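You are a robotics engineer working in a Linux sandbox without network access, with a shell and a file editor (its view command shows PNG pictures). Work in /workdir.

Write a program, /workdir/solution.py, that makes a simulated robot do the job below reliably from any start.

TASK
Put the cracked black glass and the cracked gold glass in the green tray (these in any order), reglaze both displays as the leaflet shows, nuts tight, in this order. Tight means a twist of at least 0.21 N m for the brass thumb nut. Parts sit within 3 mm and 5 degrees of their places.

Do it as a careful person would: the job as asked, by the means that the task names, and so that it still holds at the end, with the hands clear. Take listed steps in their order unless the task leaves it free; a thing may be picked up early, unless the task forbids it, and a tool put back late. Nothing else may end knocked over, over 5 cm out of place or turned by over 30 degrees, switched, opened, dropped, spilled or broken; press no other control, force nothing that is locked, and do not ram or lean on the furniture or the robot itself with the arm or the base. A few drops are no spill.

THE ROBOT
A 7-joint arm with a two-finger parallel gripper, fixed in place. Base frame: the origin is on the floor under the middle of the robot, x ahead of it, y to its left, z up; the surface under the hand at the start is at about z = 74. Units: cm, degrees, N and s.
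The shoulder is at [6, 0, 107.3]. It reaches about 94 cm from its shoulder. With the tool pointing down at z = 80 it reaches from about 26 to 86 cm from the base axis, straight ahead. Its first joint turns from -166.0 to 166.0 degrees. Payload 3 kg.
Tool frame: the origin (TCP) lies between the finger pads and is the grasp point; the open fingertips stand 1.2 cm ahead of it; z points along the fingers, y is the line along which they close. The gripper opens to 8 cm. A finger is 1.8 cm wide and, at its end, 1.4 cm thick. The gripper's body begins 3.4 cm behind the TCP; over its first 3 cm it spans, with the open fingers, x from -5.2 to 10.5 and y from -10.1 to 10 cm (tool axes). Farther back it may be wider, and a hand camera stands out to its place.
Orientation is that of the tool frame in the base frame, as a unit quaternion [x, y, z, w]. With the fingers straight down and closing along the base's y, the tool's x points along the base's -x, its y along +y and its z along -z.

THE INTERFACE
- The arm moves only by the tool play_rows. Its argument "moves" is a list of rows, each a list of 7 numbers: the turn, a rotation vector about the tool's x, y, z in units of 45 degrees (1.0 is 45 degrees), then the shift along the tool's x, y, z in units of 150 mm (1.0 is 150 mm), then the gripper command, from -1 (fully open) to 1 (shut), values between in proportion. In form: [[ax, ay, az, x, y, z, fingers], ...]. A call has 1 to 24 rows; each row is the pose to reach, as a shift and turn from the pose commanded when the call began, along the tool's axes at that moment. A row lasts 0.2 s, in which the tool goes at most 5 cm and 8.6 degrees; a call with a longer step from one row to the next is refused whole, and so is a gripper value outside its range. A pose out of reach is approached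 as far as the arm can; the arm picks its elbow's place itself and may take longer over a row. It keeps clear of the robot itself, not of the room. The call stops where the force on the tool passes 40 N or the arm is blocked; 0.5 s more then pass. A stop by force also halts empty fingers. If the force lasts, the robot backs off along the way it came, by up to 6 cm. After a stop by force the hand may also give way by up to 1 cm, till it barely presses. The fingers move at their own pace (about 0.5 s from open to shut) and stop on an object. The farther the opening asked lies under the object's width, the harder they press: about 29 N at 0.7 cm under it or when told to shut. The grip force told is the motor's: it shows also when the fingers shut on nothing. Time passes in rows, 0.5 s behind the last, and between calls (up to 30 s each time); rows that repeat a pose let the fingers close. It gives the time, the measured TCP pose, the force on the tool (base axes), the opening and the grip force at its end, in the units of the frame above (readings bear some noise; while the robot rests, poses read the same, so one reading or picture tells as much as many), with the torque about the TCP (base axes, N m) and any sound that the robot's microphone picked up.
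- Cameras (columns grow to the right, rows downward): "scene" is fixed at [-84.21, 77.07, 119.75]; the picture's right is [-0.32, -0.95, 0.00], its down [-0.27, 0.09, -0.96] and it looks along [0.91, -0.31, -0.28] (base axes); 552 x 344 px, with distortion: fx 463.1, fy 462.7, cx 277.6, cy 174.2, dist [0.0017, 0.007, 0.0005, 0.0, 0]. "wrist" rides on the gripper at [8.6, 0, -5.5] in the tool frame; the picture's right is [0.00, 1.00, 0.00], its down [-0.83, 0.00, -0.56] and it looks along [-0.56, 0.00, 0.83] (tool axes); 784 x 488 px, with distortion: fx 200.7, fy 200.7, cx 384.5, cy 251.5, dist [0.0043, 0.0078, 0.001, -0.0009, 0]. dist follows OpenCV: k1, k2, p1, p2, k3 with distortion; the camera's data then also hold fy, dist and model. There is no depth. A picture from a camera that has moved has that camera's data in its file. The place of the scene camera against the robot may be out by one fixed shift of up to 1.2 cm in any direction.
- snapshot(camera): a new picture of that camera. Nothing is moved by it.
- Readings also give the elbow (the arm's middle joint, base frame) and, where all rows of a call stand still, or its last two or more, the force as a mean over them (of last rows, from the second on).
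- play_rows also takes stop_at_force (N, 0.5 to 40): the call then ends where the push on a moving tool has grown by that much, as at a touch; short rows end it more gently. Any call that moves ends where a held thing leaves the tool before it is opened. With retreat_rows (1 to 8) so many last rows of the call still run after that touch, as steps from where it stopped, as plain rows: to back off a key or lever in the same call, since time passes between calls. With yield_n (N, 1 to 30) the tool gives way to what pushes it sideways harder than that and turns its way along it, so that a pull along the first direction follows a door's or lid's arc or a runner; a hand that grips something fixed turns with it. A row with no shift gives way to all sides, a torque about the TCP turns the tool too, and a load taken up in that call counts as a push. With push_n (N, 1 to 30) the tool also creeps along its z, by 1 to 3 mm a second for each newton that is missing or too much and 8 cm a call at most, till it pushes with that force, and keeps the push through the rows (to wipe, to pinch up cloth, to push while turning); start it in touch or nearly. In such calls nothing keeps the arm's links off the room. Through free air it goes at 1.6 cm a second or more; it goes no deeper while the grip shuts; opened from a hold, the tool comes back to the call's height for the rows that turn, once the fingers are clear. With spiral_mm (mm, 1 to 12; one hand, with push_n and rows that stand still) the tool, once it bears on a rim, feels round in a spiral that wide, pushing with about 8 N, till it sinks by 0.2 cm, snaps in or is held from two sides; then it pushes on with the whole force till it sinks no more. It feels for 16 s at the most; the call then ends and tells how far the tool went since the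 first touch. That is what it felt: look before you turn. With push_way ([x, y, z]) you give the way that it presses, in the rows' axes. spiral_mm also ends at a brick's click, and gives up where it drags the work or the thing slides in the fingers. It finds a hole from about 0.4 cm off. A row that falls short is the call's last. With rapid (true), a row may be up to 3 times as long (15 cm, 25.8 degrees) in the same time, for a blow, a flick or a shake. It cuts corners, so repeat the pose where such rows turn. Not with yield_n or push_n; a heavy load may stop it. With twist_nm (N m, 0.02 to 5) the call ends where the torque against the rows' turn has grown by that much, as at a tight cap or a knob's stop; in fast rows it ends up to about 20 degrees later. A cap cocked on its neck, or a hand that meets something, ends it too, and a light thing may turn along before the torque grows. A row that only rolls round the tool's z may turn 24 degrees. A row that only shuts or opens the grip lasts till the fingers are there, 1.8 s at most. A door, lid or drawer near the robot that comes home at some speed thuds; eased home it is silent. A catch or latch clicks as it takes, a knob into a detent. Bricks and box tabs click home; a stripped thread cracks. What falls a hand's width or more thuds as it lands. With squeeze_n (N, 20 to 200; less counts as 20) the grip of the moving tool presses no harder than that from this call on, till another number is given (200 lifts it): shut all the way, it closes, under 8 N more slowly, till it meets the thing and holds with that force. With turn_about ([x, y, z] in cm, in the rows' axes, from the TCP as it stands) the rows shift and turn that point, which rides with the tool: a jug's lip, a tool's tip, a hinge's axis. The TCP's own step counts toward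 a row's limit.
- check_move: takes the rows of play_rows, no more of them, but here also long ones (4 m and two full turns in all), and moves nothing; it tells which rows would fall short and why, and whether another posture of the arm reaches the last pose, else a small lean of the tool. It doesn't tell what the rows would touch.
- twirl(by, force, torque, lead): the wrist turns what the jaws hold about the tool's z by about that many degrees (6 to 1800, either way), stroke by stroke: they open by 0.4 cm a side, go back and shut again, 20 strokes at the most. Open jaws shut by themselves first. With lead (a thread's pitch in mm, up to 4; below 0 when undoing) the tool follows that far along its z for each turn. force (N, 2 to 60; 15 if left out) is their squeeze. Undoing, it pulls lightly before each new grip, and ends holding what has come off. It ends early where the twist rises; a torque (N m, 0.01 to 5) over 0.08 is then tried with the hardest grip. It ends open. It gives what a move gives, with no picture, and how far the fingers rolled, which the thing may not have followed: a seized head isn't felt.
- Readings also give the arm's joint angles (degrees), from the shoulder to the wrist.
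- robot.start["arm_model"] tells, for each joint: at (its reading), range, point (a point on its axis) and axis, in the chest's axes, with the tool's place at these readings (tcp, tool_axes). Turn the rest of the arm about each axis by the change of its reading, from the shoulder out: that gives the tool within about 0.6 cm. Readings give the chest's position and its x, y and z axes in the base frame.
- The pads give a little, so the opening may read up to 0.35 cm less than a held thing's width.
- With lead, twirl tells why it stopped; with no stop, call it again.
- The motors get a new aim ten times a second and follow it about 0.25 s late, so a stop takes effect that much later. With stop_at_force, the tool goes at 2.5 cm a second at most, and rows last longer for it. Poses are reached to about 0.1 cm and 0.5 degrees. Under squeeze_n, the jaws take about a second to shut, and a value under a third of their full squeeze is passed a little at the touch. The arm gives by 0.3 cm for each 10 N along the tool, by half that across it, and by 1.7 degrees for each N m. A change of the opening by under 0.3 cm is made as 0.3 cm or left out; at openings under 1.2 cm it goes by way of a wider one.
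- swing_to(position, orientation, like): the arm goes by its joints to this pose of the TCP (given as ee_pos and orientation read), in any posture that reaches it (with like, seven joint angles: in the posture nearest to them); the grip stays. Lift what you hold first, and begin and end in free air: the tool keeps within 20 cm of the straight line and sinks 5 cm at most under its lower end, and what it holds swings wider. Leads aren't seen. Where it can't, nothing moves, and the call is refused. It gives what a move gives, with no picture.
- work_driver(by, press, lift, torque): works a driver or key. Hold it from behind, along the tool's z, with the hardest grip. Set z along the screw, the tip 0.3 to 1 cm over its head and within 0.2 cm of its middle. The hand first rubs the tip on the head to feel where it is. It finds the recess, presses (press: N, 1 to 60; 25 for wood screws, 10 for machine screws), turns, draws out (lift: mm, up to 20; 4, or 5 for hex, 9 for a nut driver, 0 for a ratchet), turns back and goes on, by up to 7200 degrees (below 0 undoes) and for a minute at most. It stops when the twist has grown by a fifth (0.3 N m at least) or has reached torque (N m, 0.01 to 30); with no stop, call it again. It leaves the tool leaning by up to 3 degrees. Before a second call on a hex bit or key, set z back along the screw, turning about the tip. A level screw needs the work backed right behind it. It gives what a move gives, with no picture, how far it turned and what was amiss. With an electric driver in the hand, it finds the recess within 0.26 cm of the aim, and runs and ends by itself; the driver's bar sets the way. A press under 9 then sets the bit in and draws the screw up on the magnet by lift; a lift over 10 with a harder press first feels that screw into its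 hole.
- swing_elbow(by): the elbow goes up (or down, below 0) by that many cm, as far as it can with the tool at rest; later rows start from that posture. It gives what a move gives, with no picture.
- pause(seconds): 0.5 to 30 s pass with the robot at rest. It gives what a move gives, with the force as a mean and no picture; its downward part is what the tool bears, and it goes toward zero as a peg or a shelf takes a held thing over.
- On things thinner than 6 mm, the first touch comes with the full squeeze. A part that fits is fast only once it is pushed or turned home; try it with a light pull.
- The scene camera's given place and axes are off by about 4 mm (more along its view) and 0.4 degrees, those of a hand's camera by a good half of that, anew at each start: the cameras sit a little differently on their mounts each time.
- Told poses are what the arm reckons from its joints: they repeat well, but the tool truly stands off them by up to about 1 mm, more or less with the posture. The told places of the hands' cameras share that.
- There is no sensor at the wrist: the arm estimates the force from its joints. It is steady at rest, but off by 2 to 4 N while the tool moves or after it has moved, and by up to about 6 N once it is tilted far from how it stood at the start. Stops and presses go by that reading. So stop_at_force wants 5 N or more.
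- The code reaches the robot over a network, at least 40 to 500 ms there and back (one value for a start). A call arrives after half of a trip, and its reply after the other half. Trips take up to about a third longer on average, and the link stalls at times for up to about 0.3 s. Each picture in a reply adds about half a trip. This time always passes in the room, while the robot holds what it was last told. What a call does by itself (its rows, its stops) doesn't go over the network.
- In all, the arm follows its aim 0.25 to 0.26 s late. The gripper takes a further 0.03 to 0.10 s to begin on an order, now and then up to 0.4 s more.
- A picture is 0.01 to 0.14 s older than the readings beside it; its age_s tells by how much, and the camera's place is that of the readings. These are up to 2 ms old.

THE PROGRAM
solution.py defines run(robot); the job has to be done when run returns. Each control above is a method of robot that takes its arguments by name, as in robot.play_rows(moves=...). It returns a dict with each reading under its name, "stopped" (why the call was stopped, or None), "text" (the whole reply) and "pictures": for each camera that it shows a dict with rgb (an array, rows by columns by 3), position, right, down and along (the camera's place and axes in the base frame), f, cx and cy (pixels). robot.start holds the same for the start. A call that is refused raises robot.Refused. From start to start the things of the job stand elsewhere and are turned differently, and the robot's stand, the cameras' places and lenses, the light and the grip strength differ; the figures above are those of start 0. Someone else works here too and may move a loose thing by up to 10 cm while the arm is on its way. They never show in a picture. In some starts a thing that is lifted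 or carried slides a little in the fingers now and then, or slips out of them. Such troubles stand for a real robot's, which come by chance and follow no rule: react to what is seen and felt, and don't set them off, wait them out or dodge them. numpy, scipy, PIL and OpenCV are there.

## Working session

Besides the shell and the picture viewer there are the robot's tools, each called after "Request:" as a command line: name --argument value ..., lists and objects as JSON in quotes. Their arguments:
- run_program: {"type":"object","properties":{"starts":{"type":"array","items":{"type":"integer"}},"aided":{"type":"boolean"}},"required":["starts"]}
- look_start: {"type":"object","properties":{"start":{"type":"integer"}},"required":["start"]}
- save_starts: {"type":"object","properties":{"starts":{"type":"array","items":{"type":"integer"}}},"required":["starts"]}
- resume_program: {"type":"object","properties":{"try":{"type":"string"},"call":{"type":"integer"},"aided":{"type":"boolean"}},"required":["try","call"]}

Start 0 reads:
t: 0.0
ee_pos: [19.92, 48.06, 108.16]
orientation: [0.0, 1.0, 0.0, 0.0]
wrist_force: [0.0, 0.0, 0.0]
ft_torque: [0.0, 0.0, 0.0]
grip_width: 8.0
gripper_force: 0.0
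joint angles: [73.5, -8.5, 0.4, 126.8, 0.1, 61.7, 73.8]
elbow: [6.9, 3.4, 139.8]
chest position: [0.03, 0.0, 107.3]
chest axes: [[1.0, 0.0, 0.0], [0.0, 1.0, 0.0], [0.0, 0.0, 1.0]]
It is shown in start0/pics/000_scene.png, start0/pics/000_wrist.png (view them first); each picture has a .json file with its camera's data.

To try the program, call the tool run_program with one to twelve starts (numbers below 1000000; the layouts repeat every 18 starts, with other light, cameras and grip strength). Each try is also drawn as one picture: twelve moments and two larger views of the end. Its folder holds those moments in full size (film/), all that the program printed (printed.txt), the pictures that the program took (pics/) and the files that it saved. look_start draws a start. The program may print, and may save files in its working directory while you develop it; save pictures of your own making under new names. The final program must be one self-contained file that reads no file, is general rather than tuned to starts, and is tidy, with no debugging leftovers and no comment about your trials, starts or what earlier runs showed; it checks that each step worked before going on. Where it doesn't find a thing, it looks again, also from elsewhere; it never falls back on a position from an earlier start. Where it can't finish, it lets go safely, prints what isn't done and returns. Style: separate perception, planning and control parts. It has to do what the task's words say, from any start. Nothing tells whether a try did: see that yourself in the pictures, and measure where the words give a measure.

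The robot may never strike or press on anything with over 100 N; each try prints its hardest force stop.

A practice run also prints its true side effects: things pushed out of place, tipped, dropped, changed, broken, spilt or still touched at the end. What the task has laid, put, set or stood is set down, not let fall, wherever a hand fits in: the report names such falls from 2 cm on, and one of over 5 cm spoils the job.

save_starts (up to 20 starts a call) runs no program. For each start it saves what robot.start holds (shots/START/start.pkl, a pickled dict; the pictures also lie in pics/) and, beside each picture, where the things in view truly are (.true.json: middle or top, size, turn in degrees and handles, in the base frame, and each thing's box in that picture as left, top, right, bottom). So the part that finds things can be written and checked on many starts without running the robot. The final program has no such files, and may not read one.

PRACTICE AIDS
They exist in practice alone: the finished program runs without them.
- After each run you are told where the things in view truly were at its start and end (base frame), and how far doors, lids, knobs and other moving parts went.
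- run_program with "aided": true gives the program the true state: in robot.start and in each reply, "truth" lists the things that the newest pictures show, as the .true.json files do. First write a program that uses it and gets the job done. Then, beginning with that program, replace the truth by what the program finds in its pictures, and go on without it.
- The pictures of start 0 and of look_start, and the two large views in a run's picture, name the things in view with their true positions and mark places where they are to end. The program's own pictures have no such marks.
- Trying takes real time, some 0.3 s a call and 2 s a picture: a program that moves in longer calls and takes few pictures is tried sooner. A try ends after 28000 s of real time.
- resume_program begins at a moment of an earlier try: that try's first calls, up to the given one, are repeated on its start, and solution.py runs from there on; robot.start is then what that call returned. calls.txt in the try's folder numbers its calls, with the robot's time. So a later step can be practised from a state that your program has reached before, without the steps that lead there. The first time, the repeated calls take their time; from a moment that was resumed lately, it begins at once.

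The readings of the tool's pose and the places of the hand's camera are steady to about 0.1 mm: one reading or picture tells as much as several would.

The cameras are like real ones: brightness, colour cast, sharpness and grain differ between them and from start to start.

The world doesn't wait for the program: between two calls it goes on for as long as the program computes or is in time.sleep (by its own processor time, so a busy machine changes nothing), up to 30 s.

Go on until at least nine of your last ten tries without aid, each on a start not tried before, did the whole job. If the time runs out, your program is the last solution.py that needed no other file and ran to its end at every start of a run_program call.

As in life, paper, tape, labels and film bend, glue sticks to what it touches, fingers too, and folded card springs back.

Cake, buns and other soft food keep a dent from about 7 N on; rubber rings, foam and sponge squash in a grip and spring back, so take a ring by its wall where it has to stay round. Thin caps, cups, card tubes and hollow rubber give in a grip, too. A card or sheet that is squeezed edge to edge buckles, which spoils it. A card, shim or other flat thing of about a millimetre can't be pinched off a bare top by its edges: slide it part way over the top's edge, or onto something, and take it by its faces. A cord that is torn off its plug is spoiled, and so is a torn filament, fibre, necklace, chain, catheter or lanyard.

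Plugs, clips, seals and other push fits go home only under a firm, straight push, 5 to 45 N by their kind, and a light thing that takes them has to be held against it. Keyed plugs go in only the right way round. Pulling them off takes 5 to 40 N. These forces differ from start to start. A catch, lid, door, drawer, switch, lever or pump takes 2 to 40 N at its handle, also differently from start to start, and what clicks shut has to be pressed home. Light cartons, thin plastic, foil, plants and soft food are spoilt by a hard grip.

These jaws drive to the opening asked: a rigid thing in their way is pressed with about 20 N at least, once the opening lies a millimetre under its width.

```bash
cd /workdir && ls -laR . | head -50 && cat start0/pics/*.json && nproc && free -g && python3 -c "import cv2, scipy, numpy; print(cv2.__version__, scipy.__version__, numpy.__version__)"; pip list 2>/dev/null
```

```text
.:
total 16
drwxr-xr-x  4 agent agent 4096 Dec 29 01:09 .
drwxr-xr-x 22 root  root  4096 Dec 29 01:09 ..
drwxr-xr-x  2 agent agent 4096 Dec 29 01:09 pics
drwxr-xr-x  3 agent agent 4096 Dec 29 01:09 start0

./pics:
total 8
drwxr-xr-x 2 agent agent 4096 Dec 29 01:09 .
drwxr-xr-x 4 agent agent 4096 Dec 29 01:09 ..

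./start0:
total 12
drwxr-xr-x 3 agent agent 4096 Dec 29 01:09 .
drwxr-xr-x 4 agent agent 4096 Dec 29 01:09 ..
drwxr-xr-x 2 agent agent 4096 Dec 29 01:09 pics

./start0/pics:
total 920
drwxr-xr-x 2 agent agent   4096 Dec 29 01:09 .
drwxr-xr-x 3 agent agent   4096 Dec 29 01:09 ..
-rw-r--r-- 1 agent agent    270 Jan  1  1970 000_scene.json
-rw-r--r-- 1 agent agent 299388 Jan  1  1970 000_scene.png
-rw-r--r-- 1 agent agent    265 Jan  1  1970 000_wrist.json
-rw-r--r-- 1 agent agent 620957 Jan  1  1970 000_wrist.png
{"position": [-84.21, 77.07, 119.75], "right": [-0.3207, -0.9472, 0.0], "down": [-0.267, 0.0904, -0.9595], "along": [0.9088, -0.3077, -0.2819], "f": 463.1, "cx": 277.6, "cy": 174.2, "fy": 462.7, "dist": [0.0017, 0.007, 0.0005, 0.0, 0], "model": "radial", "age_s": 0.016}{"position": [11.38, 48.05, 113.6], "right": [-0.0, 1.0, -0.0001], "down": [0.8265, 0.0001, 0.5629], "along": [0.5629, -0.0, -0.8265], "f": 200.7, "cx": 384.5, "cy": 251.5, "fy": 200.7, "dist": [0.0043, 0.0078, 0.001, -0.0009, 0], "model": "radial", "age_s": 0.025}2
               total        used        free      shared  buff/cache   available
Mem:               3           0           3           0           0           3
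Swap:              0           0           0
4.12.0 1.16.1 2.3.5
```

View /workdir/start0/pics/000_scene.png

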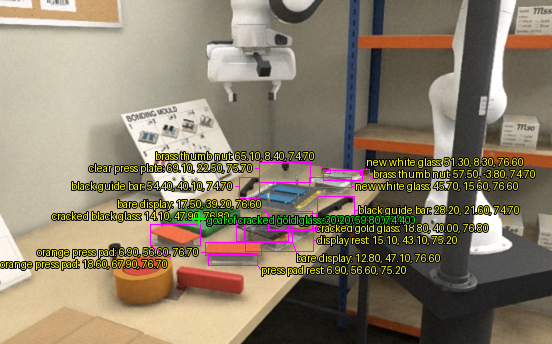

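View /workdir/start0/pics/000_wrist.png

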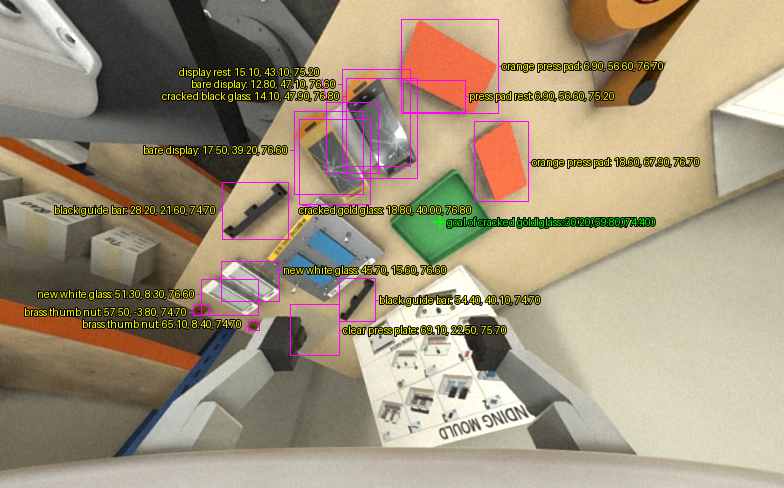

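Request:
save_starts --starts '[0,1,2,3,4,5,6,7,8,9,10,11,12,13,14,15,16,17]'

```text
shots/0: start.pkl, pics/000_scene.true.json, pics/000_wrist.true.json
shots/1: start.pkl, pics/000_scene.true.json, pics/000_wrist.true.json
shots/2: start.pkl, pics/000_scene.true.json, pics/000_wrist.true.json
shots/3: start.pkl, pics/000_scene.true.json, pics/000_wrist.true.json
shots/4: start.pkl, pics/000_scene.true.json, pics/000_wrist.true.json
shots/5: start.pkl, pics/000_scene.true.json, pics/000_wrist.true.json
shots/6: start.pkl, pics/000_scene.true.json, pics/000_wrist.true.json
shots/7: start.pkl, pics/000_scene.true.json, pics/000_wrist.true.json
shots/8: start.pkl, pics/000_scene.true.json, pics/000_wrist.true.json
shots/9: start.pkl, pics/000_scene.true.json, pics/000_wrist.true.json
shots/10: start.pkl, pics/000_scene.true.json, pics/000_wrist.true.json
shots/11: start.pkl, pics/000_scene.true.json, pics/000_wrist.true.json
shots/12: start.pkl, pics/000_scene.true.json, pics/000_wrist.true.json
shots/13: start.pkl, pics/000_scene.true.json, pics/000_wrist.true.json
shots/14: start.pkl, pics/000_scene.true.json, pics/000_wrist.true.json
shots/15: start.pkl, pics/000_scene.true.json, pics/000_wrist.true.json
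shots/16: start.pkl, pics/000_scene.true.json, pics/000_wrist.true.json
shots/17: start.pkl, pics/000_scene.true.json, pics/000_wrist.true.json
```

```bash
cd /workdir && ls -la shots/0 shots/0/pics && cat shots/0/pics/000_wrist.true.json && echo && cat shots/0/pics/000_scene.true.json | head -c 1500; python3 -c "
import pickle
d=pickle.load(open('shots/0/start.pkl','rb'))
for k,v in d.items():
    if k=='pictures':
        for c,p in v.items():
            print(c,{a:(b if a!='rgb' else b.shape) for a,b in p.items()})
    else: print(k,v)
"
```

```text
shots/0:
total 1696
drwxr-xr-x  3 agent agent    4096 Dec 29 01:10 .
drwxr-xr-x 20 agent agent    4096 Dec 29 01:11 ..
drwxr-xr-x  2 agent agent    4096 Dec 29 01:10 pics
-rw-r--r--  1 agent agent 1720335 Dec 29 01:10 start.pkl

shots/0/pics:
total 936
drwxr-xr-x 2 agent agent   4096 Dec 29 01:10 .
drwxr-xr-x 3 agent agent   4096 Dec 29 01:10 ..
-rw-r--r-- 1 agent agent    270 Jan  1  1970 000_scene.json
-rw-r--r-- 1 agent agent 293491 Jan  1  1970 000_scene.png
-rw-r--r-- 1 agent agent   2610 Jan  1  1970 000_scene.true.json
-rw-r--r-- 1 agent agent    265 Jan  1  1970 000_wrist.json
-rw-r--r-- 1 agent agent 634947 Jan  1  1970 000_wrist.png
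-rw-r--r-- 1 agent agent   2606 Jan  1  1970 000_wrist.true.json
{"time_s": 0.0, "things": [{"name": "cracked black glass", "centre": [14.1, 47.9, 76.8], "size": [5.8, 12.2, 0.2], "yaw": -59.0, "tilt": 0, "foot_top_z": [76.7, 76.9], "box": [346, 78, 417, 178]}, {"name": "scrap", "top": [30.2, 59.8, 74.4], "size": [15.4, 14.4], "yaw": 132.0}, {"name": "cracked gold glass", "centre": [18.8, 40.0, 76.8], "size": [5.8, 12.2, 0.2], "yaw": -59.0, "tilt": 0, "foot_top_z": [76.7, 76.9], "box": [299, 119, 370, 204]}, {"name": "bare display", "centre": [12.8, 47.1, 76.6], "size": [5.4, 11.2, 0.2], "yaw": -59.0, "tilt": 0, "foot_top_z": [76.5, 76.7], "box": [342, 69, 410, 166]}, {"name": "new white glass", "centre": [45.7, 15.6, 76.6], "size": [5.8, 12.2, 0.2], "yaw": -53.0, "tilt": 0, "foot_top_z": [76.5, 76.7], "box": [221, 261, 279, 301]}, {"name": "orange press pad", "centre": [6.9, 56.6, 76.7], "size": [5.6, 11.8, 0.4], "yaw": -20.0, "tilt": 0, "foot_top_z": [76.5, 76.9], "box": [401, 19, 498, 113]}, {"name": "black guide bar", "centre": [54.4, 40.1, 74.7], "size": [17.0, 2.4, 1.5], "yaw": -30.0, "tilt": 0, "foot_top_z": [74.0, 75.5], "box": [339, 278, 375, 321]}, {"name": "bare display", "centre": [17.5, 39.2, 76.6], "size": [5.4, 11.2, 0.2], "yaw": -59.0, "tilt": 0, "foot_top_z": [76.5, 76.7], "box": [294, 111, 363, 194]}, {"name": "new white glass", "centre": [51.3, 8.3, 76.6], "size": [5.8, 12.2, 0.2], "yaw": -53.0, "tilt": 0, "foot_top_z": [76.5, 76.7], "box": [201, 279, 258, 315]}, {"name": "orange press pad", "centre": [18.6, 67.9, 76.7], "size": [5.6, 11.8, 0.4], "yaw": -56.0, "tilt": 0, "foot_top_z": [76.5, 76.9], "box": [474, 121, 528, 201]}, {"name": "black guide bar", "centre": [28.2, 21.6, 74.7], "size": [17.0, 2.4, 1.5], "yaw": -55.0, "tilt": 0, "foot_top_z": [74.0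, 75.5], "box": [222, 182, 288, 239]}, {"name": "clear press plate", "centre": [69.1, 22.5, 75.7], "size": [22.0, 13.2, 3.5], "yaw": -36.0, "tilt": 0, "foot_top_z": [74.0, 77.5], "box": [290, 304, 339, 355]}, {"name": "brass thumb nut", "centre": [65.1, 8.4, 74.7], "size": [3.0, 3.0, 1.5], "yaw": 166.0, "tilt": 0, "foot_top_z": [74.0, 75.5], "box": [248, 321, 259, 330]}, {"name": "brass thumb nut", "centre": [57.5, -3.8, 74.7], "size": [3.0, 3.0, 1.5], "yaw": 20.0, "tilt": 0, "foot_top_z": [74.0, 75.5], "box": [193, 305, 208, 315]}, {"name": "display rest", "centre": [15.1, 43.1, 75.2], "size": [14.0, 10.0, 2.5], "yaw": -59.0, "tilt": 0, "foot_top_z": [74.0, 76.5], "box": [326, 102, 378, 173]}, {"name": "press pad rest", "centre": [6.9, 56.6, 75.2], "size": [5.6, 10.4, 2.5], "yaw": -20.0, "tilt": 0, "foot_top_z": [74.0, 76.5], "box": [403, 80, 465, 112]}]}
{"time_s": 0.0, "things": [{"name": "cracked black glass", "centre": [14.1, 47.9, 76.8], "size": [5.8, 12.2, 0.2], "yaw": -59.0, "tilt": 0, "foot_top_z": [76.7, 76.9], "box": [236, 220, 288, 241]}, {"name": "scrap", "top": [30.2, 59.8, 74.4], "size": [15.4, 14.4], "yaw": 132.0}, {"name": "cracked gold glass", "centre": [18.8, 40.0, 76.8], "size": [5.8, 12.2, 0.2], "yaw": -59.0, "tilt": 0, "foot_top_z": [76.7, 76.9], "box": [261, 211, 312, 229]}, {"name": "bare display", "centre": [12.8, 47.1, 76.6], "size": [5.4, 11.2, 0.2], "yaw": -59.0, "tilt": 0, "foot_top_z": [76.5, 76.7], "box": [244, 223, 292, 242]}, {"name": "new white glass", "centre": [45.7, 15.6, 76.6], "size": [5.8, 12.2, 0.2], "yaw": -53.0, "tilt": 0, "foot_top_z": [76.5, 76.7], "box": [309, 177, 351, 187]}, {"name": "orange press pad", "centre": [6.9, 56.6, 76.7], "size": [5.6, 11.8, 0.4], "yaw": -20.0, "tilt": 0, "foot_top_z": [76.5, 76.9], "box": [205, 242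, 261, 255]}, {"name": "black guide bar", "centre": [54.4, 40.1, 74.7], "size": [17.0, 2.4, 1.5], "yaw": -30.0, "tilt": 0, "foot_top_z": [74.0, 75.5], "box": [239, 177, 259, 198]}, {"name": "bare display", "centre": [17.5, 39.2, 76.6], "size": [5.4, 11.2, 0.2], "yaw": -59.0, "tilt": 0, "foot_top_z": [76.5, 76.7], "box": [268, 213, 316, 230]}, {"name": "new white glass", "centre": [51.3, 8.3, 76.6], "size": [5.8, 12.2, 0.2], "yaw": -53.0, "tilt": 0, "foot_top_z": [76.5, 76.7], "box": [323, 170, 362, 180]}, {"name": "orange press pad", "centre": [18.6, 67.9, 76.stopped None
text t: 0.0
ee_pos: [19.92, 48.06, 108.16]
orientation: [0.0, 1.0, 0.0, 0.0]
wrist_force: [0.0, 0.0, 0.0]
ft_torque: [0.0, 0.0, 0.0]
grip_width: 8.0
gripper_force: 0.0
joint angles: [73.5, -8.5, 0.4, 126.8, 0.1, 61.7, 73.8]
elbow: [6.9, 3.4, 139.8]
chest position: [0.03, 0.0, 107.3]
chest axes: [[1.0, 0.0, 0.0], [0.0, 1.0, 0.0], [0.0, 0.0, 1.0]]
t 0.0
ee_pos [19.92, 48.06, 108.16]
orientation [0.0, 1.0, 0.0, 0.0]
wrist_force [0.0, 0.0, 0.0]
ft_torque [0.0, 0.0, 0.0]
grip_width 8.0
gripper_force 0.0
joint angles [73.5, -8.5, 0.4, 126.8, 0.1, 61.7, 73.8]
elbow [6.9, 3.4, 139.8]
chest position [0.03, 0.0, 107.3]
chest axes [[1.0, 0.0, 0.0], [0.0, 1.0, 0.0], [0.0, 0.0, 1.0]]
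scene {'position': array([-84.21,  77.07, 119.75]), 'right': array([-0.3207, -0.9472,  0.    ]), 'down': array([-0.267 ,  0.0904, -0.9595]), 'along': array([ 0.9088, -0.3077, -0.2819]), 'f': 463.1, 'cx': 277.6, 'cy': 174.2, 'fy': 462.7, 'dist': array([0.0017, 0.007 , 0.0005, 0.    , 0.    ]), 'model': 'radial', 'age_s': 0.016, 'rgb': (344, 552, 3)}
wrist {'position': array([ 11.38,  48.05, 113.6 ]), 'right': array([-0.e+00,  1.e+00, -1.e-04]), 'down': array([8.265e-01, 1.000e-04, 5.629e-01]), 'along': array([ 0.5629, -0.    , -0.8265]), 'f': 200.7, 'cx': 384.5, 'cy': 251.5, 'fy': 200.7, 'dist': array([ 0.0043,  0.0078,  0.001 , -0.0009,  0.    ]), 'model': 'radial', 'age_s': 0.025, 'rgb': (488, 784, 3)}
arm_model {'at': [73.46, -8.51, 0.36, 126.77, 0.08, 61.74, 73.77], 'range': [[-164.0, 164.0], [-99.0, 99.0], [-164.0, 164.0], [6.0, 174.0], [-164.0, 164.0], [-33.0, 179.0], [-209.0, 119.0]], 'point': [[6.0, 0.0, 0.0], [6.0, 0.0, 0.0], [4.67, -4.48, 31.25], [6.94, 3.35, 32.47], [17.47, 39.58, 21.56], [17.47, 39.58, 21.56], [19.92, 48.04, 10.86]], 'axis': [[0.0, 0.0, 1.0], [-0.9586, 0.2846, 0.0], [-0.0421, -0.1419, 0.989], [-0.9604, 0.2787, -0.0009], [0.2459, 0.8458, -0.4734], [-0.9602, 0.2793, 0.0003], [-0.0002, 0.0002, -1.0]], 'slides': [False, False, False, False, False, False, False], 'tcp': [19.92, 48.04, 0.86], 'tool_axes': [[-1.0, -0.0002, 0.0002], [-0.0002, 1.0, 0.0002], [-0.0002, 0.0002, -1.0]]}
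```

```bash
cd /workdir && python3 -c "
from PIL import Image
for s in [0]:
    im=Image.open(f'shots/{s}/pics/000_wrist.png'); im.resize((1568,976),Image.LANCZOS).save('/tmp/a.png')
    im=Image.open(f'shots/{s}/pics/000_scene.png'); im.resize((1656,1032),Image.LANCZOS).save('/tmp/b.png')
ims=[Image.open(f'shots/{s}/pics/000_wrist.png') for s in range(18)]
for k in range(3):
    M=Image.new('RGB',(784*2,488*3))
    for i in range(6): M.paste(ims[k*6+i],((i%2)*784,(i//2)*488))
    M.save(f'/tmp/m{k}.png')
"
```

```text
(no output)
```

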